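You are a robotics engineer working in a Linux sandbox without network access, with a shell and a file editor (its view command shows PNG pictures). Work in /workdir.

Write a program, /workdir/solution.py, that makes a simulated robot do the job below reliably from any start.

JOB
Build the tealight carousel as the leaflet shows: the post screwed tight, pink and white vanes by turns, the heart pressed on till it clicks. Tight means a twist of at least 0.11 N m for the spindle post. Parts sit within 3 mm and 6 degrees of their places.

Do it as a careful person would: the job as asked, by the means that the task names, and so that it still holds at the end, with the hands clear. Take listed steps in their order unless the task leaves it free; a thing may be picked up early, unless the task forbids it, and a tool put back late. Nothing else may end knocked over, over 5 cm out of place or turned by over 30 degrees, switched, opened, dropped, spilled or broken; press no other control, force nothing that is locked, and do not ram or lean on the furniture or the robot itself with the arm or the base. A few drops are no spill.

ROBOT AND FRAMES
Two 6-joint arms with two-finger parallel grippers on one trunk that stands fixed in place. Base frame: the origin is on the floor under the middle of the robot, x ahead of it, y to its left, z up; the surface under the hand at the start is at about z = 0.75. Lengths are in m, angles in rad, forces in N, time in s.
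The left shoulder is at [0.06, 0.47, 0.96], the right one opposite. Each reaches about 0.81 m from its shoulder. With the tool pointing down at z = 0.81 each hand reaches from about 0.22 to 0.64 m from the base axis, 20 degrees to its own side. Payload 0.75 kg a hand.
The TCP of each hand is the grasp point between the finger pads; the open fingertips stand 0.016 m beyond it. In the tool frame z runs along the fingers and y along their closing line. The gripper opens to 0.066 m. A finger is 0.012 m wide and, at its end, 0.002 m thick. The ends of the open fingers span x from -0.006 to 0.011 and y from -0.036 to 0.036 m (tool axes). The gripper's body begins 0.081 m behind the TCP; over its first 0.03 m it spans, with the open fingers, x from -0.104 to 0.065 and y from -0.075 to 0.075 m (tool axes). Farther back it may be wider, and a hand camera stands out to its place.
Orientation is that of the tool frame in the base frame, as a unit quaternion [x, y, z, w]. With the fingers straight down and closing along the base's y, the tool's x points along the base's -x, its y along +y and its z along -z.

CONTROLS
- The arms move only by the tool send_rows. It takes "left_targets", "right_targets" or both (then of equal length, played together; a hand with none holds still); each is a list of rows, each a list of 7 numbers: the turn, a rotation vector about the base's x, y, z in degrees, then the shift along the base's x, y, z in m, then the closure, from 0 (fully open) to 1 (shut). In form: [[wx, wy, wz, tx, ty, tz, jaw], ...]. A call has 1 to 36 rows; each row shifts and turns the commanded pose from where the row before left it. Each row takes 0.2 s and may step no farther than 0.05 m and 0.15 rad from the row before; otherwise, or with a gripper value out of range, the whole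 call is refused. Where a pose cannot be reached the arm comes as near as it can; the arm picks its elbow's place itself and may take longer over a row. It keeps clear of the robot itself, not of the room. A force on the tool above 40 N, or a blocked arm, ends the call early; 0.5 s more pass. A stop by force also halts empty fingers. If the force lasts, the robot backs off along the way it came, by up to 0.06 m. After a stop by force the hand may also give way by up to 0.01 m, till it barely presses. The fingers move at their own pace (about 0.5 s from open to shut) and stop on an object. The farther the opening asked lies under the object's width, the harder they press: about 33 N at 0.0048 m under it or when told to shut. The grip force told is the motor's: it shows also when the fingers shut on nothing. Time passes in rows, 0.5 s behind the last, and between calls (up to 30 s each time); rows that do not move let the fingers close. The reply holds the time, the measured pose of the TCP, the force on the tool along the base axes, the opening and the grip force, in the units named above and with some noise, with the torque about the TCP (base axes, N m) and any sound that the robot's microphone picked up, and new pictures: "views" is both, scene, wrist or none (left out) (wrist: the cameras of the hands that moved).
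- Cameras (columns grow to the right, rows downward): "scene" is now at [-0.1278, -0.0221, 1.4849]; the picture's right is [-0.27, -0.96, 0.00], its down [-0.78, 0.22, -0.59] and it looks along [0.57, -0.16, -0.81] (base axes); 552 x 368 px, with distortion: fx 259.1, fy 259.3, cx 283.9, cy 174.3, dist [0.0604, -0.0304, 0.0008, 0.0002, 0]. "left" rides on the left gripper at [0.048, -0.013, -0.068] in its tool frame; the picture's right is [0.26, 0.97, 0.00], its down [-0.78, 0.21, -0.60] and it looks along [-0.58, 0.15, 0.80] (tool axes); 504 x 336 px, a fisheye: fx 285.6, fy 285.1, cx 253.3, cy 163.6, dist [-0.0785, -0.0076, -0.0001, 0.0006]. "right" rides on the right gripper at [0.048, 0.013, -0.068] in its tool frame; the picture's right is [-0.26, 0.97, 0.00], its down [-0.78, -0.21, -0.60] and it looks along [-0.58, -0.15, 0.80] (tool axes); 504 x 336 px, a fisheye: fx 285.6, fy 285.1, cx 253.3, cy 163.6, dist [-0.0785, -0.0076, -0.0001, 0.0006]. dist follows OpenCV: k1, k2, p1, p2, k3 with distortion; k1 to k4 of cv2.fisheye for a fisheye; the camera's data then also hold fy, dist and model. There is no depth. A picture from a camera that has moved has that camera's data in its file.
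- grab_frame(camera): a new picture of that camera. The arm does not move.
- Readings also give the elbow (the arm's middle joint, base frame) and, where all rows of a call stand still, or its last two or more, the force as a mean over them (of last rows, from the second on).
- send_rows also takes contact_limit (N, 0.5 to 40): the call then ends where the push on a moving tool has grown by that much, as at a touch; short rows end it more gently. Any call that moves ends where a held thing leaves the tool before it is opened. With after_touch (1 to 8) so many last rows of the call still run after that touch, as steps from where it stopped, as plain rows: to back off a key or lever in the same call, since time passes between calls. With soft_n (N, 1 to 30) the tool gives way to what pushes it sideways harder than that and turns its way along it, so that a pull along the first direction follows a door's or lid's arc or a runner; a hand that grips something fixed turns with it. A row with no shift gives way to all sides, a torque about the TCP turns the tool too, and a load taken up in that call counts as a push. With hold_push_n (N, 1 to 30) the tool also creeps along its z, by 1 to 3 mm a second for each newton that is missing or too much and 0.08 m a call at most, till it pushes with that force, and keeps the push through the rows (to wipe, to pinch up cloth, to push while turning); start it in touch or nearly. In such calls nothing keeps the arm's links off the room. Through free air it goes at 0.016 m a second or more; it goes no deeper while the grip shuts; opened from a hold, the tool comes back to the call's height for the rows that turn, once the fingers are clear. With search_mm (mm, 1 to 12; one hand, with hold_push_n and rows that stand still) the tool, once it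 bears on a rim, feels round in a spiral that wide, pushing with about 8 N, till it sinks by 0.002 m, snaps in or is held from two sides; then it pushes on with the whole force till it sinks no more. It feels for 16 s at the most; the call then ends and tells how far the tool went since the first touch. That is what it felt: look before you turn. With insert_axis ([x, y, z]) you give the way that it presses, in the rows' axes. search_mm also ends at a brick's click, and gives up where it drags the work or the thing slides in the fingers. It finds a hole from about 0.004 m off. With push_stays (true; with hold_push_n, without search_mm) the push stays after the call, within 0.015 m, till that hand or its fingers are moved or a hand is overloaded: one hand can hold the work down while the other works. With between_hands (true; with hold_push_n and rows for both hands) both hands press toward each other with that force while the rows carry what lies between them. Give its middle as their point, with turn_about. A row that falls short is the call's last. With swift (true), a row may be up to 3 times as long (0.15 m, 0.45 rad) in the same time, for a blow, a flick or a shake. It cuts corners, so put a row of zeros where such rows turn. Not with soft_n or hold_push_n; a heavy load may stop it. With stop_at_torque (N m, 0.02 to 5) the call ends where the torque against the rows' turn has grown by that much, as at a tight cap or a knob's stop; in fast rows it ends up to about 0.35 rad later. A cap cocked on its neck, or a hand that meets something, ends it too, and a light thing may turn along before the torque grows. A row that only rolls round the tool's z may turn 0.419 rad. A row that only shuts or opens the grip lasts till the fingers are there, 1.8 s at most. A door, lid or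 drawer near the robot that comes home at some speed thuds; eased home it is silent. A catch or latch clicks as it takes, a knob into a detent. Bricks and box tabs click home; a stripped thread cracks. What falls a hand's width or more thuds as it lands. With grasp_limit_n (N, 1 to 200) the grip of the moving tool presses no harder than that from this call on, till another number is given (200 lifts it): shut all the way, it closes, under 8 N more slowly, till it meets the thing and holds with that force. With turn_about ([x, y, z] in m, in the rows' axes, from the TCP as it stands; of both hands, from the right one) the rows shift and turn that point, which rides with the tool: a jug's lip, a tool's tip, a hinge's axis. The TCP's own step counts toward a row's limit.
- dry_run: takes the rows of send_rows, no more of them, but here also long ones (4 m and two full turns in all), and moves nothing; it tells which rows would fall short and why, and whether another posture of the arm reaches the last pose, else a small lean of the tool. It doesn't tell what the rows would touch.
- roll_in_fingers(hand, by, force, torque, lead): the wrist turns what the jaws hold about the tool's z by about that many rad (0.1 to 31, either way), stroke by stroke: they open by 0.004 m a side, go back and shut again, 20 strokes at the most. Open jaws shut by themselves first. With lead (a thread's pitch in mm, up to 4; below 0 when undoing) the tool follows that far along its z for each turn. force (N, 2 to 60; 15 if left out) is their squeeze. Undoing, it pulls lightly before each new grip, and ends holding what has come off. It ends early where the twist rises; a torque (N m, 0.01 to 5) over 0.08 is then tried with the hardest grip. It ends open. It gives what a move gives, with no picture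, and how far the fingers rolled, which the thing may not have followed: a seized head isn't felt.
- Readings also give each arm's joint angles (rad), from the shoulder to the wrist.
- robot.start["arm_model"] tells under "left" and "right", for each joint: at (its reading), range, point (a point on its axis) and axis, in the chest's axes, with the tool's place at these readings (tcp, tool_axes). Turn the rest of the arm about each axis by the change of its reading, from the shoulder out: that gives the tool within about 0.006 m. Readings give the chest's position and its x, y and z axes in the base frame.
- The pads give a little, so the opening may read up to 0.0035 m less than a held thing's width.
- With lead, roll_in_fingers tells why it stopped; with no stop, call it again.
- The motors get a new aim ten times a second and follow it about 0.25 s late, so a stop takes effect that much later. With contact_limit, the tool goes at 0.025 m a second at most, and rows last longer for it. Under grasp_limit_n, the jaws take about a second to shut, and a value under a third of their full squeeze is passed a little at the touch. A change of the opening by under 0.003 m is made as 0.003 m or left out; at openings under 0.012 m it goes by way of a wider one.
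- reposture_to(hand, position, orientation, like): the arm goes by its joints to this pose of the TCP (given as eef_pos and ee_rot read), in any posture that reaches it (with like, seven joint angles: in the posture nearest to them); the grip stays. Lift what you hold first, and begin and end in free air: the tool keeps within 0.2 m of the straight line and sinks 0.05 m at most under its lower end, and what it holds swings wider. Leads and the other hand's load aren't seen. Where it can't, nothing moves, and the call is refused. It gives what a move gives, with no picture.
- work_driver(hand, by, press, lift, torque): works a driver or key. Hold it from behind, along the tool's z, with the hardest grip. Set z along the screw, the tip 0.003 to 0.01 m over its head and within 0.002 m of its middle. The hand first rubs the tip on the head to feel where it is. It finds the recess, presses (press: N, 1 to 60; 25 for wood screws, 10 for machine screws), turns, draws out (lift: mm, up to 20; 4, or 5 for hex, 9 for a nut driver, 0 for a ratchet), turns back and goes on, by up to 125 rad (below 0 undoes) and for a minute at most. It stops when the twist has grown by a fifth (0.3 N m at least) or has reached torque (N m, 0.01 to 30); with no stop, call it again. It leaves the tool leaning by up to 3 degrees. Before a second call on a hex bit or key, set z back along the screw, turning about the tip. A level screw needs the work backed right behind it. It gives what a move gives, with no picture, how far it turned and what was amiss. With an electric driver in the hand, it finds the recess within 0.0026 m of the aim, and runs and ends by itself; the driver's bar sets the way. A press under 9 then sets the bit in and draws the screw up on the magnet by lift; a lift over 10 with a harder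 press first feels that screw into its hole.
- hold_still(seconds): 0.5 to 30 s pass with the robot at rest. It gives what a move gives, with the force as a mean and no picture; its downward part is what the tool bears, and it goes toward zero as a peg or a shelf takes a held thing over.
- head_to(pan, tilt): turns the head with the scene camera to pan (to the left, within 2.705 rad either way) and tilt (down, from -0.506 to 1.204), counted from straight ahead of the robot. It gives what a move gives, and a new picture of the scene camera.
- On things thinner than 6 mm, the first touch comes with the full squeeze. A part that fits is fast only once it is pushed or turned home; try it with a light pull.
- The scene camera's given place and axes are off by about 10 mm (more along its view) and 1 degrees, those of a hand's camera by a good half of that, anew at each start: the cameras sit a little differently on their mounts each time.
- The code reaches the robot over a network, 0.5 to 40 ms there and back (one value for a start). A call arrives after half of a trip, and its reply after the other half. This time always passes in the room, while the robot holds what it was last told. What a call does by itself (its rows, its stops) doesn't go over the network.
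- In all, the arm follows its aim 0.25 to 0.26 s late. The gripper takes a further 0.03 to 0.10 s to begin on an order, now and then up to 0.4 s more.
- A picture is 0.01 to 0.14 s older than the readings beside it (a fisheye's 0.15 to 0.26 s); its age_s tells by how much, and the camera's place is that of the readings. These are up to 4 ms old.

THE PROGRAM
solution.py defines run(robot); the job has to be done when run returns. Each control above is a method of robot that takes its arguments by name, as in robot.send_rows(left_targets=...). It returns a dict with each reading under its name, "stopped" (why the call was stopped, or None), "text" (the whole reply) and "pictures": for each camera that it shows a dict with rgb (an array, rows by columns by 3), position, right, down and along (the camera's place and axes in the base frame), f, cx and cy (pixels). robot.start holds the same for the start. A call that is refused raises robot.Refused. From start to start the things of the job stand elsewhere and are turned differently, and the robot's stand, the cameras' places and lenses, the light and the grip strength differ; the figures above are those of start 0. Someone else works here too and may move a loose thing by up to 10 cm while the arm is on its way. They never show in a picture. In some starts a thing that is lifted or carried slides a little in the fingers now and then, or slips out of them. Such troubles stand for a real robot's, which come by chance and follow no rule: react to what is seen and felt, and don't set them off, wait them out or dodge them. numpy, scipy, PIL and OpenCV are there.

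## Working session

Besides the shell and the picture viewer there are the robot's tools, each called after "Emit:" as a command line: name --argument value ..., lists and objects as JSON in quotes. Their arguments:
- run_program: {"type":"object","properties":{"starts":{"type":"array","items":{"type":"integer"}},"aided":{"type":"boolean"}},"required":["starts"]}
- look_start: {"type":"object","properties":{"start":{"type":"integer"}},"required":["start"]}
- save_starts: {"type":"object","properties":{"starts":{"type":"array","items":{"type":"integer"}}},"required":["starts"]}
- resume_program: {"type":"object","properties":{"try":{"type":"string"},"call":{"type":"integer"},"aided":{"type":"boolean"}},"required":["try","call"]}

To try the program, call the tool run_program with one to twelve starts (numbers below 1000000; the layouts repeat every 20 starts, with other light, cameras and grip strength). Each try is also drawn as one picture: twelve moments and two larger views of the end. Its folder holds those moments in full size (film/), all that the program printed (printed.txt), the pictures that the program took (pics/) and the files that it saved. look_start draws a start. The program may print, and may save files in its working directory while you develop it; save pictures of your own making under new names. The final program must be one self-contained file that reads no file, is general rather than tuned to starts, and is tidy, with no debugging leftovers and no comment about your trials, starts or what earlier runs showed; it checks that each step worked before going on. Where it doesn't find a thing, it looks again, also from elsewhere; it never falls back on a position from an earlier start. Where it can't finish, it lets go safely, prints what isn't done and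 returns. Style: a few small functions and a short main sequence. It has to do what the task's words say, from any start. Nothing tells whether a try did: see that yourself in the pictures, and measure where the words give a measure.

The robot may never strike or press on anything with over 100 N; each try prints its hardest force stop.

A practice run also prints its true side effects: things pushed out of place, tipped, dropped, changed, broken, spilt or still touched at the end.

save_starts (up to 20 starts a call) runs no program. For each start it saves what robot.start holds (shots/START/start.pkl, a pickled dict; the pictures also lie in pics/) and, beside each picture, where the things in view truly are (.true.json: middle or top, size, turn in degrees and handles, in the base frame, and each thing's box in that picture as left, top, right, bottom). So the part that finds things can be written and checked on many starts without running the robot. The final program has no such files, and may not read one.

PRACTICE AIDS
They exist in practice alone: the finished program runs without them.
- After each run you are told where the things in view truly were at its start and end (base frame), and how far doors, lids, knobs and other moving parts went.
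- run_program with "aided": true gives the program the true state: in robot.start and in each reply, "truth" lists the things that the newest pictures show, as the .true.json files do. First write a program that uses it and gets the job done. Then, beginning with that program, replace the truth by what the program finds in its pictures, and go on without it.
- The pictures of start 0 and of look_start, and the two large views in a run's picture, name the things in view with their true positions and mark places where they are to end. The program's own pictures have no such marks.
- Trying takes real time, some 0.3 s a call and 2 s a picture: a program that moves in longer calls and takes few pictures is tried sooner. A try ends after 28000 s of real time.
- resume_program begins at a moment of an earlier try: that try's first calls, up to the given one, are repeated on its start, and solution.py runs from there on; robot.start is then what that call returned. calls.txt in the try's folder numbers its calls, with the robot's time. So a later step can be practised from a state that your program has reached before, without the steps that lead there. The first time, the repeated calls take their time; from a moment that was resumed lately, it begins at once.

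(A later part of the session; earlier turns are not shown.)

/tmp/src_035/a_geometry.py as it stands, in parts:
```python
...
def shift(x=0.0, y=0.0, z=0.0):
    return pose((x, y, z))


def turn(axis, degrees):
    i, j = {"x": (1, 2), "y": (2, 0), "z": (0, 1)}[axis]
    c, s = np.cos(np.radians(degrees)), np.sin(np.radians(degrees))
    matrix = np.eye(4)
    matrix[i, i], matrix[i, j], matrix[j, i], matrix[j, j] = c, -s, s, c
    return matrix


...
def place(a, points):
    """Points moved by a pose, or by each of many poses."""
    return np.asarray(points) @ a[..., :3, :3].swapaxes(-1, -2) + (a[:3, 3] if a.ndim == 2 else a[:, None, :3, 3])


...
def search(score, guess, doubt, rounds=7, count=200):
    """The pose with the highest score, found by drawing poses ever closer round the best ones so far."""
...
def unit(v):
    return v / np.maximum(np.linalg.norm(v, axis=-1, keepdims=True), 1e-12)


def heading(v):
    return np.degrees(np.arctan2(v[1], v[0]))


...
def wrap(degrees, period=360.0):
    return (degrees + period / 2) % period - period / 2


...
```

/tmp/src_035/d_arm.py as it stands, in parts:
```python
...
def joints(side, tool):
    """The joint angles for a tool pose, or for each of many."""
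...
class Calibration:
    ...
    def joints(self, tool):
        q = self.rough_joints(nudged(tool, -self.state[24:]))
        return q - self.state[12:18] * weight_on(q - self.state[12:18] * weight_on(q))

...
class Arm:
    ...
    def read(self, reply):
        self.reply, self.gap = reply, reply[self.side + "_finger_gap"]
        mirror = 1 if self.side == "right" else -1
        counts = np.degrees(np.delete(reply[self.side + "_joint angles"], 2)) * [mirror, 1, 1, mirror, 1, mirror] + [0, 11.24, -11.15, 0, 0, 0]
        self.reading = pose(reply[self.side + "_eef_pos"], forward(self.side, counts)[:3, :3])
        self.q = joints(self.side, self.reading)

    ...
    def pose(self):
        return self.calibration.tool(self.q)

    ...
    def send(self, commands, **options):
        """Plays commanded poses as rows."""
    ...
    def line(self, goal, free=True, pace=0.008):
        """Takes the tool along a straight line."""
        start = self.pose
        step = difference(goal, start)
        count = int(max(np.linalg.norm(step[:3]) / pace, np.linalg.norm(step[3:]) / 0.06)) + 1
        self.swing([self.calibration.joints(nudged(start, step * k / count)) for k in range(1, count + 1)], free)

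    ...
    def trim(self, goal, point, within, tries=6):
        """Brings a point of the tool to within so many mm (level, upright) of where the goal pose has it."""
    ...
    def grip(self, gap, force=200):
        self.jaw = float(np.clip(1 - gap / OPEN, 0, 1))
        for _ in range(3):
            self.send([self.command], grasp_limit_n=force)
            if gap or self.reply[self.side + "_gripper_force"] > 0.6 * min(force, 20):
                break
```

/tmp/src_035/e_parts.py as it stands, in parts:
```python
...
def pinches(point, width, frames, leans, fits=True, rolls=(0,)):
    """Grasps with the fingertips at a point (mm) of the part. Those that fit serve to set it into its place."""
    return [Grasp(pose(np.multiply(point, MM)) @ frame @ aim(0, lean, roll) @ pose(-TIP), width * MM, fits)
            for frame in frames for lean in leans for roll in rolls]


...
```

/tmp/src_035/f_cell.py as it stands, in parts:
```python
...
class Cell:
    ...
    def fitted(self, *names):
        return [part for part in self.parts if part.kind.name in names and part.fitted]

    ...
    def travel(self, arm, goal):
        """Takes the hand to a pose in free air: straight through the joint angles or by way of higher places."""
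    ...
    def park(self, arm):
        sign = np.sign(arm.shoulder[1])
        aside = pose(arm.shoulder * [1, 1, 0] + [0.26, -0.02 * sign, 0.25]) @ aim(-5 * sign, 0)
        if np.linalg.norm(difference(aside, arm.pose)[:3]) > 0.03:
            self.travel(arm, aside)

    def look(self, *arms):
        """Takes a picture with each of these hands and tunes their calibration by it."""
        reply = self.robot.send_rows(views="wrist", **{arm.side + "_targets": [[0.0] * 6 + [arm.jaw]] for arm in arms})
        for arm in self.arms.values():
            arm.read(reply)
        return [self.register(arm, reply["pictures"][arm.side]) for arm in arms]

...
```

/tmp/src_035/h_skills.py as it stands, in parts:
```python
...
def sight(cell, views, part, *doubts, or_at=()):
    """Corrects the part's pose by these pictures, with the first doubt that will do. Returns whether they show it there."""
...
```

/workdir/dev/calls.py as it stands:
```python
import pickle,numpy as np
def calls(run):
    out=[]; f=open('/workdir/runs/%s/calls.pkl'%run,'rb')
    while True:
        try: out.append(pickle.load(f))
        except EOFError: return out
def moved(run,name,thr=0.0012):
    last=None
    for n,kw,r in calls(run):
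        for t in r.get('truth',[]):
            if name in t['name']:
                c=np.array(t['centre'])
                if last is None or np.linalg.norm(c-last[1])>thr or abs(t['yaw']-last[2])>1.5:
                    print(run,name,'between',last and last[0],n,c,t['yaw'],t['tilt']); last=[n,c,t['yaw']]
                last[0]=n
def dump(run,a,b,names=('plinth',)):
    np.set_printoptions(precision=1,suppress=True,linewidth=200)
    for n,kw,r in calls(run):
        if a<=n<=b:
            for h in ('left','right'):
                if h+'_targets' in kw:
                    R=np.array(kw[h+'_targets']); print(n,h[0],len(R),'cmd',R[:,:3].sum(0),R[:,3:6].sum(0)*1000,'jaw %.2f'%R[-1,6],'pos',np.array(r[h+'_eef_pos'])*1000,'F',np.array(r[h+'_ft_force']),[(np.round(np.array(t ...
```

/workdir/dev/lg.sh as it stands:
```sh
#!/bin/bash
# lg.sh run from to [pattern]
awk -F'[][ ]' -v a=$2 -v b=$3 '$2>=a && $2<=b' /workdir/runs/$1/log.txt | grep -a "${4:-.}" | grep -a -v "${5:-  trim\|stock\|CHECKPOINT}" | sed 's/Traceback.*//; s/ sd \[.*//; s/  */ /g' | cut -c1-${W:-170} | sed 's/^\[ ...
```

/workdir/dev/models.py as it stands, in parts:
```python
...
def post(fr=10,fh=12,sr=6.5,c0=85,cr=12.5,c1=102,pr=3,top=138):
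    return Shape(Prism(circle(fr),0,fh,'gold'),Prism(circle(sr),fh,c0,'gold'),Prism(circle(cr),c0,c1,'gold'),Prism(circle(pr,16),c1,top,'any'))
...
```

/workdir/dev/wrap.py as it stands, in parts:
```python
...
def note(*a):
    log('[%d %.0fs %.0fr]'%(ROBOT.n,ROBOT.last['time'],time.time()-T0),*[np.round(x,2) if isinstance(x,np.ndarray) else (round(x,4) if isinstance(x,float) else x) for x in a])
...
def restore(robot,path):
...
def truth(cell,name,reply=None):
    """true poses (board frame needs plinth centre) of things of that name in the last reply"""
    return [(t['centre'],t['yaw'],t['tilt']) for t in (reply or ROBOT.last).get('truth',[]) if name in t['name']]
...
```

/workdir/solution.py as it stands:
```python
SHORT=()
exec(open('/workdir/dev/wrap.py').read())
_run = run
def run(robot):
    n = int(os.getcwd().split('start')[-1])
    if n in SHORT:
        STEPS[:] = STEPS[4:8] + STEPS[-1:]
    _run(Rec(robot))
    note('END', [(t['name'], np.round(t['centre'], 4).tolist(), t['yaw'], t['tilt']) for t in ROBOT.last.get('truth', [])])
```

```bash
cd /workdir && cat src/b_shapes.py src/c_vision.py
```

```text
# ---------------------------------------------------------------- shapes (outlines in mm, results in m)

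def circle(radius, sides=32, phase=0.0):
    a = np.radians(phase) + np.arange(sides) * 2 * np.pi / sides
    return radius * np.c_[np.cos(a), np.sin(a)]


def box(x0, x1, y0, y1):
    return np.array([[x0, y0], [x1, y0], [x1, y1], [x0, y1]], float)


class Piece:
    """A convex body between two outlines, with points along its edges.

    A "solid" hides what is behind it, a "wall" does not, a "bore" is a wall seen from within
    and a "mark" is the rim of a hole in a top face. Edges without a colour are not looked for.
    """

    def __init__(self, outline, low, high, colour=None, at=np.eye(4), kind="solid", spacing=1.5, top=None):
        order = -1 if kind in ("bore", "mark") else 1
        lower, upper = (np.c_[ring, np.full(len(ring), z)][::order] for ring, z in ((outline, low), (outline if top is None else top, high)))
        sides = unit(np.cross(np.roll(upper, -1, 0) - lower, upper - np.roll(lower, -1, 0)))
        rows = []
        for i, side in enumerate(sides):
            edges = [(upper[i], upper[i + 1 - len(sides)], UP, side)]
            if kind != "mark":
                edges += [(lower[i], lower[i + 1 - len(sides)], -UP, side), (lower[i], upper[i], sides[i - 1], side)]
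            for start, end, first, second in edges:
                count = max(1, round(np.linalg.norm(end - start) / spacing))
                rows += [(start + (end - start) * (k + 0.5) / count, unit(end - start), first, second) for k in range(count)]
        rows = np.array(rows)
        self.points = place(at, rows[:, 0] * MM)
        self.tangent, self.first, self.second = (rows[:, k] @ at[:3, :3].T for k in (1, 2, 3))
        self.corners = place(at, np.r_[lower, upper] * MM)
        self.normals = np.r_[sides, [UP, -UP]] @ at[:3, :3].T
        self.extent = (self.normals @ self.corners.T).max(1)
        self.middle = self.corners.mean(0)
        self.radius = np.linalg.norm(self.corners - self.middle, axis=1).max()
        self.colour, self.kind = colour, kind

    def crossed(self, points, eye, margin):
        """Which of the lines from the points to the eye pass through the body."""
        aside = np.sum((self.middle - eye) ** 2) - (unit(points - eye) @ (self.middle - eye)) ** 2
        near = np.flatnonzero((aside < (self.radius + 2 * abs(margin)) ** 2) & (self.distance(eye) > 12 * MM))
        depth = self.extent + margin - points[near] @ self.normals.T
        rate = (eye - points[near]) @ self.normals.T
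        t = depth / np.where(np.abs(rate) < 1e-9, 1e-9, rate)
        hit = np.zeros(len(points), bool)
        hit[near] = np.where(rate < 0, t, 0).max(1) < np.where(rate < 0, 1, t).min(1)
        return hit

    def skin(self, area=25 * MM ** 2):
        """The colour, points spread evenly over the surface, and their normals scaled to the area that each stands for."""
        hull = ConvexHull(self.corners)
        a, b, c = self.corners[hull.simplices].swapaxes(0, 1)
        count = int(hull.area / area) + 1
        faces = np.searchsorted(np.cumsum(np.linalg.norm(np.cross(b - a, c - a), axis=1) / 2), (np.arange(count) + 0.5) * hull.area / count)
        u, v = (np.arange(count)[:, None] * step % 1 for step in (0.75488, 0.56984))
        u, v = np.where(u + v > 1, 1 - u, u), np.where(u + v > 1, 1 - v, v)
        return self.colour, a[faces] + u * (b - a)[faces] + v * (c - a)[faces], hull.equations[faces, :3] * hull.area / count

    def distance(self, points):
        return (points @ self.normals.T - self.extent).max(-1)


class Shape:
    def __init__(self, *pieces):
        self.pieces = pieces
        self.bodies = [piece for piece in pieces if piece.kind in ("solid", "wall")]
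        self.solids = [piece for piece in pieces if piece.kind == "solid"]
        for name in ("points", "tangent", "first", "second", "corners"):
            setattr(self, name, np.concatenate([getattr(piece, name) for piece in pieces]))
        self.colour = np.concatenate([[piece.colour or ""] * len(piece.points) for piece in pieces])
        self.marks = np.concatenate([[piece.kind == "mark"] * len(piece.points) for piece in pieces])
        self.middle = (self.corners.min(0) + self.corners.max(0)) / 2
        self.radius = np.linalg.norm(self.corners - self.middle, axis=1).max()

    @cached_property
    def skin(self):
        return [piece.skin() for piece in self.solids if piece.colour not in (None, "any")]

    def outline(self, eye):
        """The edge points that stand out against something of another colour."""
        first, second = (np.einsum("ij,ij->i", normal, eye - self.points) > 0 for normal in (self.first, self.second))
        seen = np.flatnonzero(np.where(self.marks, first, first != second) & (self.colour != ""))
        for solid in self.solids:
            alike = (self.colour[seen] == solid.colour) & ~self.marks[seen]
            seen = seen[~solid.crossed(self.points[seen] + (self.points[seen] - eye) * alike[:, None], eye, -0.05 * MM)]
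        return seen

    def hides(self, points, eye, margin):
        return np.any([solid.crossed(points, eye, margin) for solid in self.solids], 0)


def clearance(a, a_pose, b, b_pose, enough):
    """The gap between two shapes, up to enough; below zero where they overlap."""
    to_b = inverse(b_pose) @ a_pose
    if np.linalg.norm(place(to_b, a.middle) - b.middle) > a.radius + b.radius + enough:
        return enough
    middles, radii = place(to_b, [p.middle for p in a.bodies]), np.array([p.radius for p in a.bodies])
    for other in b.bodies:
        for k in np.flatnonzero(other.distance(middles) - radii < enough):
            own = a.bodies[k]
            enough = min(enough, other.distance(place(to_b, own.points)).min(), own.distance(place(inverse(to_b), other.points)).min())
    return enough


def vane_shape(colour):
    half = np.array([(26, 4), (40.3, 17), (68, 20.8), (76, 12)])
    return Shape(Piece(box(-3.5, 3.5, -3.5, 3.5), -13, 0, "beige"), Piece(box(-4.2, 27.7, -4.8, 4.8), 0, 12.6, colour),
                 Piece(np.r_[half * [1, -1], half[::-1]], -0.9, 0.9, colour, shift(z=6.4 * MM) @ turn("x", 28)))


@lru_cache(None)
def hand_shape(gap_mm):
    """The gripper in its tool frame. Only the fingers' edges are looked for."""
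    pieces = [Piece(box(-30, 28, -75, 75), -110, -72, spacing=6), Piece(box(-40, 38, -36, 36), -140, -76, spacing=6),
              Piece(box(36, 63, -26, 26), -102, -70, spacing=6), Piece(box(-111, -40, -23, 23), -145, -95, spacing=6),
              Piece(box(-32, 30, -36, 36), -230, -140, spacing=10)]
    for sign in (1, -1):
        def section(x0, x1, y0, y1):
            return box(x0, x1, *sorted((sign * (gap_mm / 2 + y0), sign * (gap_mm / 2 + y1))))

        pieces += [Piece(section(-21.3, 19.3, 5.3, 25.7), -40, 14.9, "dark", top=section(-1.55, 8.3, -0.15, 1.75)),
                   Piece(section(-29, 33, 6, 32), -66, -39, spacing=4, top=section(-22, 24, 5, 29))]
    return Shape(*pieces)


RINGS = [turn("z", 45 + 90 * k) @ shift(54 * MM, 0, 16 * MM) for k in range(4)]
BLOCKS = [shift(-70 * MM, y * MM) for y in (-294, -232, -170, 170, 232, 294)]
SOCKETS = [turn("z", 60 * k) @ shift(21 * MM, 0, 18 * MM) for k in range(6)]
STANDS = [Piece(box(-w, w, -w, w), 0, 20, "beige", at, kind) for at in BLOCKS for w, kind in ((12.3, "solid"), (3.75, "mark"))]
BOARD = Shape(Piece(box(-190, 150, -380, 380), -0.02, 0, "teal", kind="wall", spacing=8), *STANDS)
PLINTH = Shape(Piece(circle(84, 64), 0, 15, "grey", spacing=4), Piece(circle(83, 64), 15, 16, "grey", spacing=4),
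               Piece(circle(11), 16, 20.3, "gold"), Piece(circle(4, 16), 20.3, 32.3, "gold"),
               *[Piece(circle(r), 0, 6.4, "gold", at, kind) for at in RINGS for r, kind in ((22.6, "wall"), (20, "bore"))])
KIT = Shape(*BOARD.pieces, *PLINTH.pieces)
TEALIGHT = Shape(Piece(circle(18.9, 48), 0, 15.9, spacing=4), Piece(circle(18.7, 48), 15.9, 16, "wax", spacing=2.5), Piece(circle(0.8, 4), 16, 23))
WAX = Shape(Piece(circle(18.0, 64), 15.15, 15.25, "rosy"))
POST = Shape(Piece(circle(11.8), 0, 15.3, "gold"), Piece(circle(6.7), 15.3, 76.7, "gold"), Piece(circle(12.1), 76.7, 95.4, "gold"),
             Piece(circle(2.8, 16), 95.4, 137, "any"))
HUB = Shape(Piece(circle(33, 6, 30), 0, 18, "brown"), Piece(circle(3.5, 16), 0, 18, "brown", kind="mark"),
            *[Piece(box(-3.82, 3.82, -3.82, 3.82), -18, 0, "brown", at, "mark") for at in SOCKETS])
HEART = Shape(Piece(circle(7.9, 24), 0, 18, "gold"),
              *[Piece(outline, -6.2, 6.2, "red", turn("x", 90)) for outline in (
                  circle(7.3, 24) + [7.6, 35.1], circle(7.3, 24) + [-7.6, 35.1], [(0, 18.3), (12.3, 29.1), (0, 35.1), (-12.3, 29.1)])])
CAROUSEL = Shape(Piece(circle(14, 8), 20, 160, spacing=6), Piece(circle(100, 20), 128, 157, spacing=8))
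FOREARM_SHAPE = Shape(Piece(circle(34, 6), 0, 310, spacing=20))
VANES = {colour: vane_shape(colour) for colour in ("pink", "white")}
ROOM = Shape(Piece(box(-190, 150, -380, 380), -30, -2, spacing=100), Piece(box(-400, 500, -600, 600), -200, -11, spacing=200),
             Piece(box(235, 400, -280, 280), -9, 275, spacing=30))
FIXTURES = Shape(*ROOM.pieces, *STANDS)


# ---------------------------------------------------------------- pictures

def colour_maps(rgb):
    """How much each pixel looks like each material."""
    r, g, b = cv2.split(cv2.GaussianBlur(rgb, (0, 0), 0.7))
    total = r + g + b + 30
    red, yellow, light = (r - g) / total, (g - b) / total, (r + g + b) / 3
    neutral = 1 - ramp(np.hypot(red, yellow), 0.04, 0.08)
    return dict(
        pink=ramp(red, 0.04, 0.12) * ramp(-yellow, -0.01, 0.02),
        red=ramp(red, 0.17, 0.27) * ramp(-yellow, -0.03, 0.0),
        wax=ramp(light, 110, 150) * ramp(-yellow, -0.03, -0.005) * ramp(-red, -0.14, -0.1) * ramp(red, -0.05, -0.02),
        rosy=ramp(red + 0.08 * ramp(light, 205, 250), 0.005, 0.06) * ramp(-red, -0.19, -0.15) * ramp(-yellow, -0.04, -0.02) * ramp(light, 80, 120),
        gold=ramp(yellow, 0.06, 0.14),
        beige=ramp(yellow, 0.02, 0.06) * ramp(red, -0.04, 0.0),
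        brown=ramp(0.85 * red - yellow, -0.003, 0.012) * ramp(yellow, 0.0, 0.03) * ramp(-light, -200, -160),
        white=neutral * ramp(light, 60, 110),
        grey=ramp(red, -0.09, -0.05),
        teal=ramp(-red, 0.04, 0.09),
        dark=neutral * ramp(-light, -130, -90),
        any=np.ones_like(r))


def sample(image, pixels):
    pixels = pixels.astype(np.float32)
    return cv2.remap(image, pixels[..., 0], pixels[..., 1], cv2.INTER_LINEAR, borderMode=cv2.BORDER_REPLICATE)


class View:
    """A picture, the pose of its camera and the things (shape, pose) that may stand in the way."""

    def __init__(self, picture, at, screens=()):
        self.rgb = picture["rgb"].astype(np.float32)
        self.maps = colour_maps(self.rgb)
        self.focal = np.array([picture["f"], picture["fy"]])
        self.centre = np.array([picture["cx"], picture["cy"]])
        self.lens, self.fisheye = picture["dist"], picture["model"] == "fisheye"
        self.pose, self.screens = at, list(screens)

    def pixels(self, local):
        """Where points given in the camera's frame appear."""
        off = np.maximum(np.hypot(local[..., 0], local[..., 1]), 1e-9)
        theta = np.minimum(np.arctan2(off, local[..., 2]), 1.5 if self.fisheye else 1.0)
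        r, terms = (theta, self.lens[:4]) if self.fisheye else (np.tan(theta), self.lens[:2])
        return self.centre + self.focal * local[..., :2] * (r * np.polyval(np.r_[terms[::-1], 1], r * r) / off)[..., None]

    def project(self, points):
        return self.pixels(place(inverse(self.pose), points))

    def inside(self, pixels):
        framed = np.all((pixels > 3) & (pixels < np.array(self.rgb.shape[1::-1]) - 4), -1)
        return framed & (np.linalg.norm((pixels - self.centre) / self.focal, axis=-1) < 0.97)

    def evidence(self, colour, points):
        """From 1 where the picture has that colour at the points to -1 where it has another; 0 where it cannot tell."""
        pixels = self.project(points)
        return (2 * sample(self.maps[colour], pixels) - 1) * (1 - sample(self.maps["dark"], pixels)) * self.inside(pixels)

    def shows(self, points, screens=()):
        seen = self.inside(self.project(points))
        for shape, at in [*self.screens, *screens]:
            back = inverse(at)
            seen[seen] = ~shape.hides(place(back, points[seen]), place(back, self.pose[:3, 3]), 0.7 * MM)
        return seen


def find_edges(view, shape, at, seen, reach):
    """Looks across the expected edges for the real ones: their pixels, normals (shorter at close range) and weights."""
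    local = inverse(view.pose) @ at
    points, marks = shape.points[seen], shape.marks[seen, None]
    pixels = view.pixels(place(local, points))
    along = view.pixels(place(local, points + 1e-4 * shape.tangent[seen])) - pixels
    outward = view.pixels(place(local, points + 1e-4 * (shape.first[seen] * ~marks + shape.second[seen]))) - pixels
    normal = unit(along[:, ::-1] * [1, -1])
    normal *= np.sign(np.einsum("ij,ij->i", normal, outward) + 1e-12)[:, None]
    offsets = np.arange(-reach - 3, reach + 4)
    lines = pixels[:, None] + offsets[:, None] * normal[:, None]
    rgb, member = sample(view.rgb, lines), np.zeros(lines.shape[:2], np.float32)
    for colour in set(shape.colour[seen]):
        rows = shape.colour[seen] == colour
        member[rows] = sample(view.maps[colour], lines[rows])
        if colour == "rosy":
            rgb[rows] = 60 * member[rows, :, None]

    def moved(values, by):
        return values[:, 3 + by:4 + by + 2 * reach]

    step = moved(rgb, -1) - moved(rgb, 1) + 0.5 * (moved(rgb, -2) - moved(rgb, 2))
    contrast = np.linalg.norm(step, axis=2)
    peak = (contrast >= np.roll(contrast, 1, 1)) & (contrast >= np.roll(contrast, -1, 1))
    within, without = np.maximum(moved(member, -2), moved(member, -3)), np.minimum(moved(member, 2), moved(member, 3))
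    score = within * np.where(marks, step.sum(2) > 0, 1 - 0.85 * without) * np.minimum(contrast, 150) * peak
    best = np.argmax(score * np.exp(-0.5 * (offsets[3:-3] / (0.8 * reach)) ** 2), 1)
    rows = np.arange(len(seen))
    window = rgb[rows[:, None], best[:, None] + np.arange(1, 6)]
    slope = np.maximum(np.einsum("ijk,ik->ij", window[:, :-1] - window[:, 1:], unit(step[rows, best])), 0) ** 1.5
    offset = best - reach + slope @ [-1.5, -0.5, 0.5, 1.5] / (slope.sum(1) + 1e-6)
    closeness = np.maximum(0.14 / np.linalg.norm(place(local, points), axis=1), 1)
    return pixels + offset[:, None] * normal, normal / closeness[:, None], ramp(score[rows, best], 12, 50)


Fit = namedtuple("Fit", "pose doubt support count")


def fit(views, shape, guess, doubt, reaches=(8, 5, 3, 2), screens=()):
    """Lays the shape's edges on those in the pictures. doubt is the covariance of the guess."""
    at, stiffness = guess, np.linalg.inv(doubt)
    for reach in reaches:
        found = []
        for view in views:
            seen = shape.outline((inverse(at) @ view.pose)[:3, 3])
            seen = seen[view.shows(place(at, shape.points[seen]), screens)]
            if len(seen) > 3:
                found.append((view, shape.points[seen], *find_edges(view, shape, at, seen, reach)))
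        if not found:
            return Fit(guess, doubt, 0.0, 0)

        def misses(trial):
            return np.concatenate([np.einsum("ij,ij->i", v.project(place(trial, p)) - pixels, n) for v, p, pixels, n, _ in found])

        weight = np.concatenate([f[4] for f in found])
        share = np.concatenate([np.full(len(f[4]), 1 / (0.5 + f[4].sum() / 150)) for f in found])
        miss = misses(at)
        slopes = np.array([misses(nudged(at, 1e-5 * axis)) - miss for axis in np.eye(6)]).T / 1e-5
        for scale in np.maximum(0.5, reach / np.array([2, 4, 8, 16])):
            trust = weight * share / (1 + (miss / scale) ** 2) / max(1, scale) ** 2
            information = slopes.T @ (slopes * trust[:, None]) + stiffness
            at = nudged(at, -np.linalg.solve(information, slopes.T @ (trust * miss) + stiffness @ difference(at, guess)))
            miss = misses(at)
    return Fit(at, np.linalg.inv(information), np.mean(weight * (np.abs(miss) < 1.2)), len(miss))


def coverage(views, shape, poses):
    """How many pixels of its own colours the shape covers in each of the poses, less those of other colours."""
    total = np.zeros(len(poses))
    for colour, spots, areas in shape.skin:
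        points, facing = place(poses, spots), areas @ poses[:, :3, :3].swapaxes(1, 2)
        for view in views:
            sight = view.pose[:3, 3] - points
            size = np.maximum(np.einsum("ijk,ijk->ij", facing, sight), 0) / np.einsum("ijk,ijk->ij", sight, sight) ** 1.5
            total += (view.evidence(colour, points) * size).sum(1) * view.focal.prod()
    return total


def spread(mm, degrees):
    """The covariance of a pose that is known to about so many mm and degrees."""
    return np.diag(np.r_[np.broadcast_to(mm, 3) * MM, np.radians(np.broadcast_to(degrees, 3))] ** 2)


def camera_of(picture):
    return pose(picture["position"], Rotation.from_matrix(np.c_[picture["right"], picture["down"], picture["along"]]).as_matrix())
```

```bash
cd /workdir && ls runs | tail -22; cat runs/035_start56/printed.txt | head -30; dev/lg.sh 035_start56 120 470 "stroke\|SCREWED\|DONE\|STEP" | cut -c1-220 | tail -50
```

```text
033_start41
033_start42
033_start44
033_start45
034_start48
034_start49
034_start50
034_start51
034_start52
034_start53
035_start54
035_start55
035_start56
035_start57
035_start58
035_start59
035_start60
035_start61
035_start62
035_start63
035_start64
035_start65
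The carousel is built.
170 DONE tealight [37.74 38.64 15.56] [([0.323, 0.235, 0.77], -117.0, 0), ([0.452, 0.123, 0.786], -44.0, 0), ([0.528, 0.123, 0.786], 84.0, 0), ([0.291, -0.066
170 STEP a tealight in its ring
202 DONE tealight [ 38.69 -38.76 16.37] [([0.323, 0.235, 0.77], -117.0, 0), ([0.452, 0.123, 0.786], -44.0, 0), ([0.528, 0.123, 0.786], 84.0, 0), ([0.528, 0.04
202 STEP a tealight in its ring
226 DONE tealight [-38.26 -38.46 16.28] [([0.453, 0.047, 0.786], -70.0, 0), ([0.452, 0.123, 0.786], -44.0, 0), ([0.528, 0.123, 0.786], 84.0, 0), ([0.528, 0.04
226 STEP room round the plinth
274 STEP the post on its stud
311 DONE post [ 0.15 -0.14 28.77] [([0.49, 0.085, 0.857], -44.0, 0)] [([0.49, 0.085, 0.775], -90.0, 0)]
311 STEP the post screwed tight
320 stroke 7 4.7 [ 0.07 0.22 29. ] 0.0245 [([0.49, 0.085, 0.857], -44.0, 0)] [([0.49, 0.085, 0.775], -90.0, 0)]
324 stroke 7 8.8 [ 0.07 0.22 29. ] 0.0245 [([0.49, 0.085, 0.856], -155.0, 0)] [([0.49, 0.085, 0.775], -90.0, 0)]
329 stroke 7 4.3 [ 0.07 0.22 29. ] 0.0245 [([0.49, 0.085, 0.856], 90.0, 0)] [([0.49, 0.085, 0.775], -90.0, 0)]
333 stroke 7 6.0 [ 0.07 0.22 29. ] 0.0245 [([0.49, 0.085, 0.856], -21.0, 0)] [([0.49, 0.085, 0.775], -90.0, 0)]
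341 stroke 7 6.4 [ 0.1 0.3 27.42] 0.0245 [([0.49, 0.085, 0.855], -133.0, 0)] [([0.49, 0.085, 0.775], -90.0, 0)]
347 stroke 7 8.1 [ 0.1 0.3 27.42] 0.0245 [([0.49, 0.085, 0.855], 113.0, 0)] [([0.49, 0.085, 0.775], -90.0, 0)]
351 stroke 7 9.0 [ 0.1 0.3 27.42] 0.0245 [([0.49, 0.085, 0.854], -1.0, 0)] [([0.49, 0.085, 0.775], -90.0, 0)]
357 stroke 7 6.0 [ 0.1 0.3 27.42] 0.0245 [([0.49, 0.085, 0.854], -117.0, 0)] [([0.49, 0.085, 0.775], -90.0, 0)]
363 stroke 7 8.8 [ 0.09 0.16 26.04] 0.0245 [([0.49, 0.085, 0.854], 126.0, 0)] [([0.49, 0.085, 0.775], -90.0, 0)]
367 stroke 7 8.0 [ 0.09 0.16 26.04] 0.0245 [([0.49, 0.085, 0.853], 3.0, 0)] [([0.49, 0.085, 0.775], -90.0, 0)]
371 stroke 7 4.4 [ 0.09 0.16 26.04] 0.0245 [([0.49, 0.085, 0.853], -112.0, 0)] [([0.49, 0.085, 0.775], -90.0, 0)]
375 stroke 7 8.4 [ 0.09 0.16 26.04] 0.0245 [([0.49, 0.085, 0.852], 137.0, 0)] [([0.49, 0.085, 0.775], -90.0, 0)]
381 stroke 7 6.8 [ 0.33 0.25 24.51] 0.0245 [([0.49, 0.085, 0.852], 22.0, 0)] [([0.49, 0.085, 0.775], -90.0, 0)]
387 stroke 7 4.5 [ 0.33 0.25 24.51] 0.0245 [([0.49, 0.085, 0.852], -89.0, 0)] [([0.49, 0.085, 0.775], -90.0, 0)]
391 stroke 7 8.1 [ 0.33 0.25 24.51] 0.0241 [([0.49, 0.085, 0.851], 159.0, 0)] [([0.49, 0.085, 0.775], -90.0, 0)]
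396 stroke 7 8.6 [ 0.33 0.25 24.51] 0.0245 [([0.49, 0.085, 0.851], 45.0, 0)] [([0.49, 0.085, 0.775], -90.0, 0)]
404 stroke 7 8.6 [ 0.35 0.24 22.83] 0.0245 [([0.49, 0.085, 0.85], -70.0, 0)] [([0.49, 0.085, 0.775], -90.0, 0)]
408 stroke 7 8.2 [ 0.35 0.24 22.83] 0.0245 [([0.49, 0.085, 0.85], 178.0, 0)] [([0.49, 0.085, 0.775], -90.0, 0)]
414 stroke 7 8.4 [ 0.35 0.24 22.83] 0.0245 [([0.49, 0.085, 0.85], 60.0, 0)] [([0.49, 0.085, 0.775], -90.0, 0)]
418 stroke 7 9.2 [ 0.35 0.24 22.83] 0.0245 [([0.49, 0.085, 0.849], -32.0, 0)] [([0.49, 0.085, 0.775], -90.0, 0)]
424 stroke 7 8.3 [ 0.44 0.54 21.68] 0.0245 [([0.49, 0.085, 0.849], -33.0, 0)] [([0.49, 0.085, 0.775], -90.0, 0)]
428 stroke 7 4.5 [ 0.44 0.54 21.68] 0.0245 [([0.491, 0.085, 0.849], -34.0, 0)] [([0.491, 0.085, 0.775], -90.0, 0)]
432 stroke 7 9.6 [ 0.44 0.54 21.68] 0.0245 [([0.491, 0.085, 0.849], -34.0, 0)] [([0.491, 0.085, 0.775], -90.0, 0)]
436 stroke 7 9.0 [ 0.44 0.54 21.68] 0.0241 [([0.491, 0.085, 0.849], -35.0, 0)] [([0.491, 0.085, 0.775], -90.0, 0)]
444 stroke 7 9.0 [ 0.44 0.45 21.57] 0.0241 [([0.491, 0.085, 0.849], -35.0, 0)] [([0.491, 0.085, 0.775], -90.0, 0)]
449 stroke 19 19.5 [ 0.44 0.45 21.57] 0.0241 [([0.491, 0.085, 0.849], -36.0, 0)] [([0.491, 0.085, 0.775], -90.0, 0)]
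453 stroke 19 19.4 [ 0.44 0.45 21.57] 0.0241 [([0.491, 0.085, 0.849], -44.0, 0)] [([0.491, 0.085, 0.775], -90.0, 0)]
456 SCREWED [([0.491, 0.085, 0.849], -44.0, 0)] [([0.491, 0.085, 0.775], -90.0, 0)]
456 STEP the hub on the spindle
```

```bash
cd /workdir && for r in runs/034_* runs/035_*; do n=$(basename $r); echo -n "$n: "; grep -a "stroke\|SCREWED" $r/log.txt | tail -8 | python3 -c "
import sys,re
out=[]
for l in sys.stdin:
    m=re.findall(r'\(\[([^\]]*)\], ([-\d.]+), (\d+)\)',l); f=re.search(r'stroke (\d+) ([\d.]+)',l)
    out.append('%s:%s'%(f.group(1) if f else 'end',int(float(m[0][1])-float(m[1][1]))) if len(m)>1 else '?')
print(' '.join(out), m[-1][0] if m else '', l.split()[0])
"; done; cat dev/t46.py | head -40
```

```text
034_start48: 7:-15 7:-15 7:-15 7:-15 7:-16 19:-16 19:-23 end:-23 0.54, -0.064, 0.775 [460
034_start49: 7:-20 7:-20 7:-21 7:-21 7:-22 19:-22 19:-34 end:-34 0.49, 0.085, 0.775 [573
034_start50: 7:-26 7:-27 7:-27 7:-28 7:-29 19:-29 19:-41 end:-41 0.49, 0.035, 0.775 [359
034_start51: 7:-3 7:-4 7:-4 7:-5 7:-5 19:-5 19:-15 end:-15 0.49, -0.015, 0.775 [411
034_start52: 7:-7 7:-8 7:-9 7:-9 7:-9 19:-10 19:-22 end:-22 0.491, -0.063, 0.775 [550
034_start53: 7:-17 7:-17 7:-17 7:-17 7:-17 19:-17 19:-22 end:-22 0.54, -0.014, 0.775 [425
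035_start54: 7:-8 7:-9 7:-10 7:-11 7:-11 19:-11 19:-17 end:-17 0.49, -0.013, 0.775 [399
035_start55: 7:-2 7:-3 7:-4 7:-4 7:-4 19:-4 19:-17 end:-17 0.54, 0.035, 0.775 [406
035_start56: 7:57 7:56 7:56 7:55 7:55 19:54 19:46 end:46 0.491, 0.085, 0.775 [456
035_start57: 7:-6 7:-8 7:-9 7:-10 7:-11 19:-11 19:-19 end:-19 0.491, 0.085, 0.775 [452
035_start58: 7:-5 7:-6 7:-7 7:-7 7:-7 19:-8 19:-20 end:-20 0.491, -0.012, 0.775 [399
035_start59: 7:-16 7:-16 7:-16 7:-16 7:-17 19:-17 19:-26 end:-26 0.49, 0.035, 0.775 [561
035_start60: 7:-5 7:-5 7:-7 7:-8 7:-8 19:-8 19:-19 end:-19 0.49, -0.064, 0.775 [366
035_start61: 7:-1 7:-3 7:-5 7:-5 7:-6 19:-7 19:-18 end:-18 0.54, 0.036, 0.775 [566
035_start62: 7:-51 7:-52 7:-53 7:-54 7:-54 19:-55 19:-57 end:-57 0.491, 0.035, 0.775 [358
035_start63: 7:120 7:17 7:1 7:-2 7:-2 19:-2 19:-11 end:-11 0.541, -0.014, 0.775 [357
035_start64: 7:-2 7:-2 7:-3 7:-3 7:-3 19:-4 19:-15 end:-15 0.49, 0.085, 0.775 [323
035_start65: 7:-1 7:-2 7:-3 7:-3 7:-3 19:-3 19:-10 end:-11 0.489, 0.035, 0.775 [408
exec(open('/workdir/dev/calls.py').read())
import sys,re
np.set_printoptions(precision=2,suppress=True,linewidth=220)
for run in sys.argv[1:]:
    C={n:(kw,r) for n,kw,r in calls(run)}
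    L=open('/workdir/runs/%s/log.txt'%run).read()
    out=[]
    for m in re.finditer(r'\[(\d+) .*  stroke (\d+) (\S+)',L):
        n=int(m[1])+1; kw,r=C[n]; h='left' if 'left_targets' in kw else 'right'
        post=[t for t in r['truth'] if 'post' in t['name']]
        F=np.array(r[h+'_ft_force']); T=np.array(r[h+'_wrist_torque']); p=np.array(r[h+'_eef_pos'])
        c=np.array(post[0]["centre"]); out.append((int(m[2]),float(m[3]),T[2]+np.cross(p-c,F)[2]))
    o=np.array(out); k=len(o)
    print(run[-2:],h[0],'free %.2f+-%.2f'%(o[:k-9,2].mean(),o[:k-9,2].std()),'stalled',o[-6:-2,2],'tight',o[-2:,2],'grip',o[-2:,1])
```

```bash
cd /workdir && cat > dev/exp_torque.py <<'EOF'
exec(open('/workdir/dev/wrap.py').read())
def run(robot):
    n = int(os.getcwd().split('start')[-1])
    ck = {56:456, 62:358}[n]
    cell = restore(robot, '/workdir/runs/035_start%d/ck_%d.pkl' % (n, ck))
    arm = cell.arms['left']; post = cell.fitted('post')[0]
    cell.park(cell.arms['right'])
    centre = post.pose[:3, 3]
    az = heading(centre - arm.shoulder)
    lean = 0 if n == 56 else 9
    hold = pinches((0, 0, 81), 24.2, LEVEL, [lean])[0].tool
    tool = pose(centre) @ turn('z', az) @ hold
    note('q', arm.calibration.joints(tool))
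    arm.grip(0.036)
    cell.travel(arm, shift(z=0.07) @ pose(-0.012 * unit((centre - arm.shoulder) * [1, 1, 0])) @ tool)
    arm.line(shift(z=0.03) @ tool)
    views = cell.look(arm)
    sight(cell, views, cell.plinth, SLACK['plinth']); sight(cell, views, post, SLACK['post'])
    centre = post.pose[:3, 3]
    tool = pose(centre) @ turn('z', az) @ hold
    arm.line(tool); arm.trim(tool, TIP, (0.7, 1.5), 4)
    cell.look(arm)
    def step(d, tag):
        p = place(arm.command, TIP)
        arm.send([pose(p) @ turn('z', d) @ pose(-p) @ arm.command] * 3)
        r = arm.reply; F = np.array(r['left_ft_force']); T = np.array(r['left_wrist_torque'])
        t = truth(cell, 'post'); pl = truth(cell, 'plinth')
        note(tag, 'hand %.1f' % heading(arm.reading[:3, 1]), 'T', T, 'F', F, 'grip', r['left_gripper_force'], t and t[0][1], pl and pl[0][1], r.get('heard'))
    for k in range(4): step(2, 'open ccw')
    for k in range(4): step(-2, 'open cw')
    arm.grip(0, 200)
    for k in range(14): step(2, 'undo')
    for k in range(26): step(-2, 'tighten')
    for k in range(4): step(-6, 'tighten')
    for k in range(14): step(2, 'undo')
    arm.grip(0.036)
EOF
cp dev/exp_torque.py solution.py; cat dev/lib.py | head -20
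```

```text
import glob,pickle,time,json,os
for _f in sorted(glob.glob('/workdir/src/*.py')): exec(compile(open(_f).read(),_f,'exec'))
exec(open('/workdir/dev/plot.py').read())
np.set_printoptions(precision=3, suppress=True, linewidth=200)
def draw(view, items, scale=3, crop=None, screens=(), centre=None, flip=True, gamma=1.0):
    im = cv2.resize((255*(view.rgb/255)**gamma).astype(np.uint8)[..., ::-1], None, fx=scale, fy=scale, interpolation=cv2.INTER_CUBIC)
    allp=[]
    for k,(shape, at) in enumerate(items):
        seen = shape.outline((inverse(at) @ view.pose)[:3, 3]); P=place(at, shape.points[seen]); allp.append(view.project(P))
        px = view.project(P[view.shows(P,screens)]) if len(P) else []
        for p in (np.array(px) + 0.5) * scale - 0.5:
            cv2.circle(im, tuple(int(x) for x in (p * 16).round()), 14, [(0,255,0),(0,0,255),(255,0,0),(0,255,255)][k%4 if len(items)<5 else 0], -1, cv2.LINE_AA, 4)
    if crop:
        c=(allp[0].min(0)+allp[0].max(0))/2*scale if centre is None else view.project(np.array(centre))*scale
        im=cv2.getRectSubPix(im,crop,(float(c[0]),float(c[1])))
    return np.ascontiguousarray(im[::-1,::-1]) if flip and view.fisheye else im
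def cam(p): return pose(p['position'],Rotation.from_matrix(np.c_[p['right'],p['down'],p['along']]).as_matrix())
def rd(r,h): return pose(r[h+'_eef_pos'],Rotation.from_quat(r[h+'_ee_rot']).as_matrix())
```

Emit:
resume_program --try "035_start56" --call 456 --aided true

```text
start 56: the program ran to its end; ended at 1131 s after 78 calls; force stops 0; side effects: none; picture: runs/036_start56/film.png
truly, at the start (base frame, m): pink tealight middle [0.323, 0.235, 0.77], turned -117.0 degrees; pink tealight middle [0.32, 0.162, 0.77], turned -49.0 degrees; pink tealight middle [0.324, 0.012, 0.77], turned 56.0 degrees; pink tealight middle [0.291, -0.066, 0.768], turned -62.0 degrees; rotor hub middle [0.62, -0.245, 0.768], turned -134.0 degrees; pink vane middle [0.456, -0.085, 0.78], turned 0.0 degrees; white vane middle [0.456, 0.255, 0.78], turned 0.0 degrees; pink vane middle [0.456, 0.317, 0.78], turned 0.0 degrees; white vane middle [0.456, -0.147, 0.78], turned 0.0 degrees; pink vane middle [0.363, -0.18, 0.77], turned 87.0 degrees; white vane middle [0.539, 0.391, 0.77], turned 108.0 degrees; spindle post middle [0.58, 0.235, 0.828], turned -90.0 degrees; heart finial middle [0.603, 0.121, 0.767], turned 30.0 degrees; carousel plinth middle [0.49, 0.085, 0.775], turned -90.0 degrees; carousel kit board middle [0.47, 0.085, 0.764], turned -90.0 degrees
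truly, at the end (base frame, m): pink tealight middle [0.452, 0.048, 0.786], turned -71.0 degrees; pink tealight middle [0.453, 0.123, 0.786], turned -45.0 degrees; pink tealight middle [0.528, 0.122, 0.786], turned 83.0 degrees; pink tealight middle [0.528, 0.046, 0.786], turned 9.0 degrees; rotor hub middle [0.62, -0.245, 0.768], turned -134.0 degrees; pink vane middle [0.456, -0.085, 0.78], turned 0.0 degrees; white vane middle [0.456, 0.255, 0.78], turned 0.0 degrees; pink vane middle [0.456, 0.317, 0.78], turned 0.0 degrees; white vane middle [0.456, -0.147, 0.78], turned 0.0 degrees; pink vane middle [0.363, -0.18, 0.77], turned 88.0 degrees; white vane middle [0.539, 0.391, 0.77], turned 108.0 degrees; spindle post middle [0.49, 0.085, 0.849], turned -28.0 degrees; heart finial middle [0.36, 0.285, 0.767], turned -120.0 degrees; carousel plinth middle [0.49, 0.085, 0.775], turned -91.0 degrees; carousel kit board middle [0.47, 0.085, 0.764], turned -90.0 degrees; carousel leaflet middle [0.792, 0.134, 0.883], turned -91.0 degrees
```

```bash
cd /workdir && W=150 dev/lg.sh 036_start56 0 9999 "hand\| q " 
```

```text
456 q [-42.1 66.55 24.37 0.42 88.45 -1.39]
467 open ccw hand 50.7 T [ 0.04 0.06 -0.13] F [ 7.9 -6.2 3. ] grip 0.1 -44.0 -90.0 None
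468 open ccw hand 53.0 T [-0.09 -0.02 -0.11] F [-14. 12.2 -2. ] grip 0.2 -44.0 -90.0 None
469 open ccw hand 54.9 T [-0.03 -0.11 -0.09] F [-10.4 11.2 -1.3] grip 0.0 -44.0 -90.0 None
470 open ccw hand 56.6 T [-0.05 -0.06 -0.14] F [-11. 10.4 -1.1] grip 0.1 -44.0 -90.0 None
471 open cw hand 55.5 T [-0.04 -0.1 0.1 ] F [-16.1 13.3 -2.6] grip 0.1 -44.0 -90.0 None
472 open cw hand 53.6 T [ 0. -0.14 0.13] F [-13.4 11.5 -2.6] grip 0.1 -44.0 -90.0 None
473 open cw hand 51.6 T [ 0.01 -0.1 0.1 ] F [-12.1 11.9 -1.7] grip 0.0 -44.0 -90.0 None
474 open cw hand 49.7 T [-0.01 -0.09 0.08] F [-13. 11.9 -2.4] grip 0.1 -44.0 -90.0 None
476 undo hand 50.8 T [ 0.18 0.27 -0.18] F [11.9 -9.5 8.1] grip 32.5 -44.0 -90.0 None
477 undo hand 52.8 T [-0.01 0.18 -0.17] F [0.5 1.4 2.2] grip 32.5 -44.0 -90.0 None
478 undo hand 54.9 T [-0.05 -0.17 -0.18] F [-12.6 12.6 0.1] grip 33.1 -44.0 -90.0 None
479 undo hand 56.6 T [-0.02 0.25 -0.32] F [ 3.8 -2.3 3.1] grip 32.8 -44.0 -90.0 None
480 undo hand 58.8 T [-0.14 -0.11 -0.31] F [-7.4 7.8 -0.3] grip 32.7 -43.0 -90.0 None
481 undo hand 60.7 T [-0.21 -0.08 -0.29] F [-12.5 12.5 -0.4] grip 32.7 -41.0 -90.0 None
482 undo hand 62.6 T [-0.18 -0.04 -0.33] F [-12.4 12.1 0.8] grip 33.1 -39.0 -90.0 None
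483 undo hand 64.4 T [-0.17 -0.05 -0.31] F [-11.3 12.2 -0.4] grip 32.7 -37.0 -90.0 None
484 undo hand 66.5 T [-0.21 0.01 -0.37] F [-12. 11.6 0.2] grip 32.8 -35.0 -90.0 None
485 undo hand 68.5 T [-0.21 -0.07 -0.31] F [-11.5 11.2 -0.9] grip 32.7 -33.0 -90.0 None
486 undo hand 70.9 T [-0.37 0.03 -0.25] F [-13. 12.8 0.1] grip 33.1 -31.0 -90.0 None
487 undo hand 72.7 T [-0.1 0.12 -0.25] F [ 2.8 -1.5 2.6] grip 32.8 -30.0 -90.0 None
488 undo hand 74.8 T [-0.2 -0.04 -0.2 ] F [-2.3 3.9 -0.6] grip 33.0 -27.0 -90.0 None
489 undo hand 77.1 T [-0.33 -0.12 -0.2 ] F [-13.4 13. -0.9] grip 33.1 -25.0 -90.0 None
490 tighten hand 75.9 T [-0.13 -0.11 0.2 ] F [-9.1 8.4 0.2] grip 33.1 -26.0 -90.0 None
491 tighten hand 74.1 T [-0.06 -0.05 0.22] F [-7.1 5.6 -0.1] grip 33.2 -28.0 -90.0 None
492 tighten hand 71.9 T [-0.05 -0.1 0.25] F [-7.1 5.8 -1.1] grip 32.8 -30.0 -90.0 None
493 tighten hand 70.2 T [0.11 0.01 0.26] F [-2.4 2.4 0.6] grip 32.7 -32.0 -90.0 None
494 tighten hand 68.3 T [ 0.11 -0.04 0.26] F [-3.3 1.9 1.3] grip 32.7 -34.0 -90.0 None
495 tighten hand 66.0 T [0.12 0. 0.31] F [-1.1 1.8 1.7] grip 33.1 -36.0 -90.0 None
496 tighten hand 64.1 T [-0.1 -0.1 0.33] F [ 2.1 -1.6 1.7] grip 33.4 -37.0 -90.0 None
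497 tighten hand 62.1 T [ 0.06 -0.08 0.34] F [-3.3 3.4 0. ] grip 32.8 -39.0 -90.0 None
498 tighten hand 60.2 T [ 0.07 -0.04 0.34] F [-4.5 4.2 0.8] grip 32.6 -41.0 -90.0 None
499 tighten hand 58.3 T [ 0.01 -0.16 0.33] F [-8.2 7.6 0.1] grip 33.0 -43.0 -90.0 None
500 tighten hand 56.1 T [-0.04 -0.12 0.39] F [-8.5 7.3 0.7] grip 33.0 -44.0 -90.0 None
501 tighten hand 54.4 T [-0.09 -0.09 0.41] F [-8.8 7.4 0.5] grip 32.9 -44.0 -90.0 None
502 tighten hand 52.4 T [0.14 0.08 0.47] F [ 8. -7.1 5.1] grip 33.1 -44.0 -90.0 None
503 tighten hand 50.3 T [0.23 0.05 0.4 ] F [ 7.9 -8.1 3.8] grip 33.0 -44.0 -90.0 None
504 tighten hand 48.2 T [0.24 0. 0.36] F [ 13. -12.6 5.5] grip 32.7 -44.0 -90.0 None
505 tighten hand 46.0 T [-0.04 -0.24 0.37] F [-13.5 12.4 0. ] grip 33.5 -45.0 -91.0 None
506 tighten hand 44.0 T [-0.06 -0.15 0.33] F [-10.7 8.5 0.3] grip 33.2 -45.0 -91.0 None
507 tighten hand 42.2 T [-0.07 -0.13 0.32] F [-11.3 9.5 -0.5] grip 33.0 -45.0 -91.0 None
508 tighten hand 39.9 T [ 0.21 -0.2 0.25] F [-2. 1.5 1.4] grip 33.1 -45.0 -91.0 None
509 tighten hand 38.0 T [-0.08 -0.14 0.24] F [-12.6 10.6 -0.5] grip 33.4 -45.0 -91.0 None
510 tighten hand 36.1 T [0.21 0.17 0.25] F [ 10.2 -10.5 7. ] grip 32.9 -45.0 -91.0 None
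511 tighten hand 34.0 T [-0.04 -0.2 0.27] F [-12.5 11.4 0.6] grip 33.1 -45.0 -91.0 None
512 tighten hand 32.2 T [-0.04 -0.16 0.41] F [-12.2 11.6 0.4] grip 32.9 -45.0 -91.0 None
513 tighten hand 30.0 T [ 0. -0.25 0.32] F [-13.2 11.4 -0.7] grip 32.8 -45.0 -91.0 None
514 tighten hand 28.4 T [ 0.03 -0.12 0.42] F [-8.2 6.1 0. ] grip 32.9 -45.0 -91.0 None
515 tighten hand 26.2 T [0.24 0.1 0.4 ] F [ 12. -11.3 6.4] grip 32.9 -45.0 -91.0 None
516 tighten hand 19.9 T [ 0.27 -0.07 0.28] F [ 2.3 -1.7 3.4] grip 33.1 -45.0 -91.0 None
517 tighten hand 13.8 T [ 0.03 -0.25 0.27] F [-15.4 12.7 0.5] grip 32.8 -45.0 -91.0 None
518 tighten hand 8.0 T [-0.03 -0.3 0.37] F [-15.5 13.1 -0.7] grip 32.7 -45.0 -91.0 None
519 tighten hand 2.0 T [-0.08 -0.16 0.38] F [-15.1 12.4 0.8] grip 32.7 -45.0 -91.0 None
520 undo hand 2.5 T [-0.13 -0.29 -0.25] F [-15.2 13.7 -0.6] grip 33.2 -45.0 -91.0 None
521 undo hand 4.4 T [ 0.04 0.15 -0.26] F [ 6.2 -5.6 3.9] grip 33.1 -45.0 -91.0 None
522 undo hand 6.3 T [-0.18 -0.26 -0.28] F [-13.1 13.1 -0.1] grip 33.0 -45.0 -91.0 None
523 undo hand 8.4 T [-0.1 -0.27 -0.24] F [-6.8 6.9 0.2] grip 33.0 -45.0 -91.0 None
524 undo hand 10.5 T [ 0.01 -0.02 -0.35] F [ 4.1 -3.2 2.1] grip 33.0 -45.0 -91.0 None
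525 undo hand 12.3 T [ 0.07 0.01 -0.35] F [ 12.4 -11.5 4.7] grip 32.7 -43.0 -91.0 None
526 undo hand 14.2 T [-0.02 -0.03 -0.35] F [ 3.1 -2.6 3. ] grip 33.3 -42.0 -91.0 None
527 undo hand 16.6 T [ 0.02 0.03 -0.3 ] F [ 4.7 -3.2 2.6] grip 32.6 -39.0 -91.0 None
528 undo hand 18.4 T [ 0.02 0.02 -0.29] F [ 2.4 -2.8 2.3] grip 32.4 -38.0 -91.0 None
529 undo hand 20.3 T [ 0.07 0.1 -0.27] F [ 12.9 -11. 5.2] grip 32.7 -36.0 -91.0 None
530 undo hand 22.6 T [-0.01 0.13 -0.28] F [ 3.1 -2.8 3.1] grip 32.7 -34.0 -91.0 None
531 undo hand 24.4 T [ 0.07 0.1 -0.25] F [10.2 -8.4 4.6] grip 33.5 -32.0 -91.0 None
532 undo hand 26.7 T [-0.24 -0.01 -0.27] F [-7.7 8.5 0.1] grip 33.1 -30.0 -91.0 None
533 undo hand 28.8 T [ 0.09 0.17 -0.23] F [ 14.2 -12.2 6.4] grip 32.8 -28.0 -91.0 None
```

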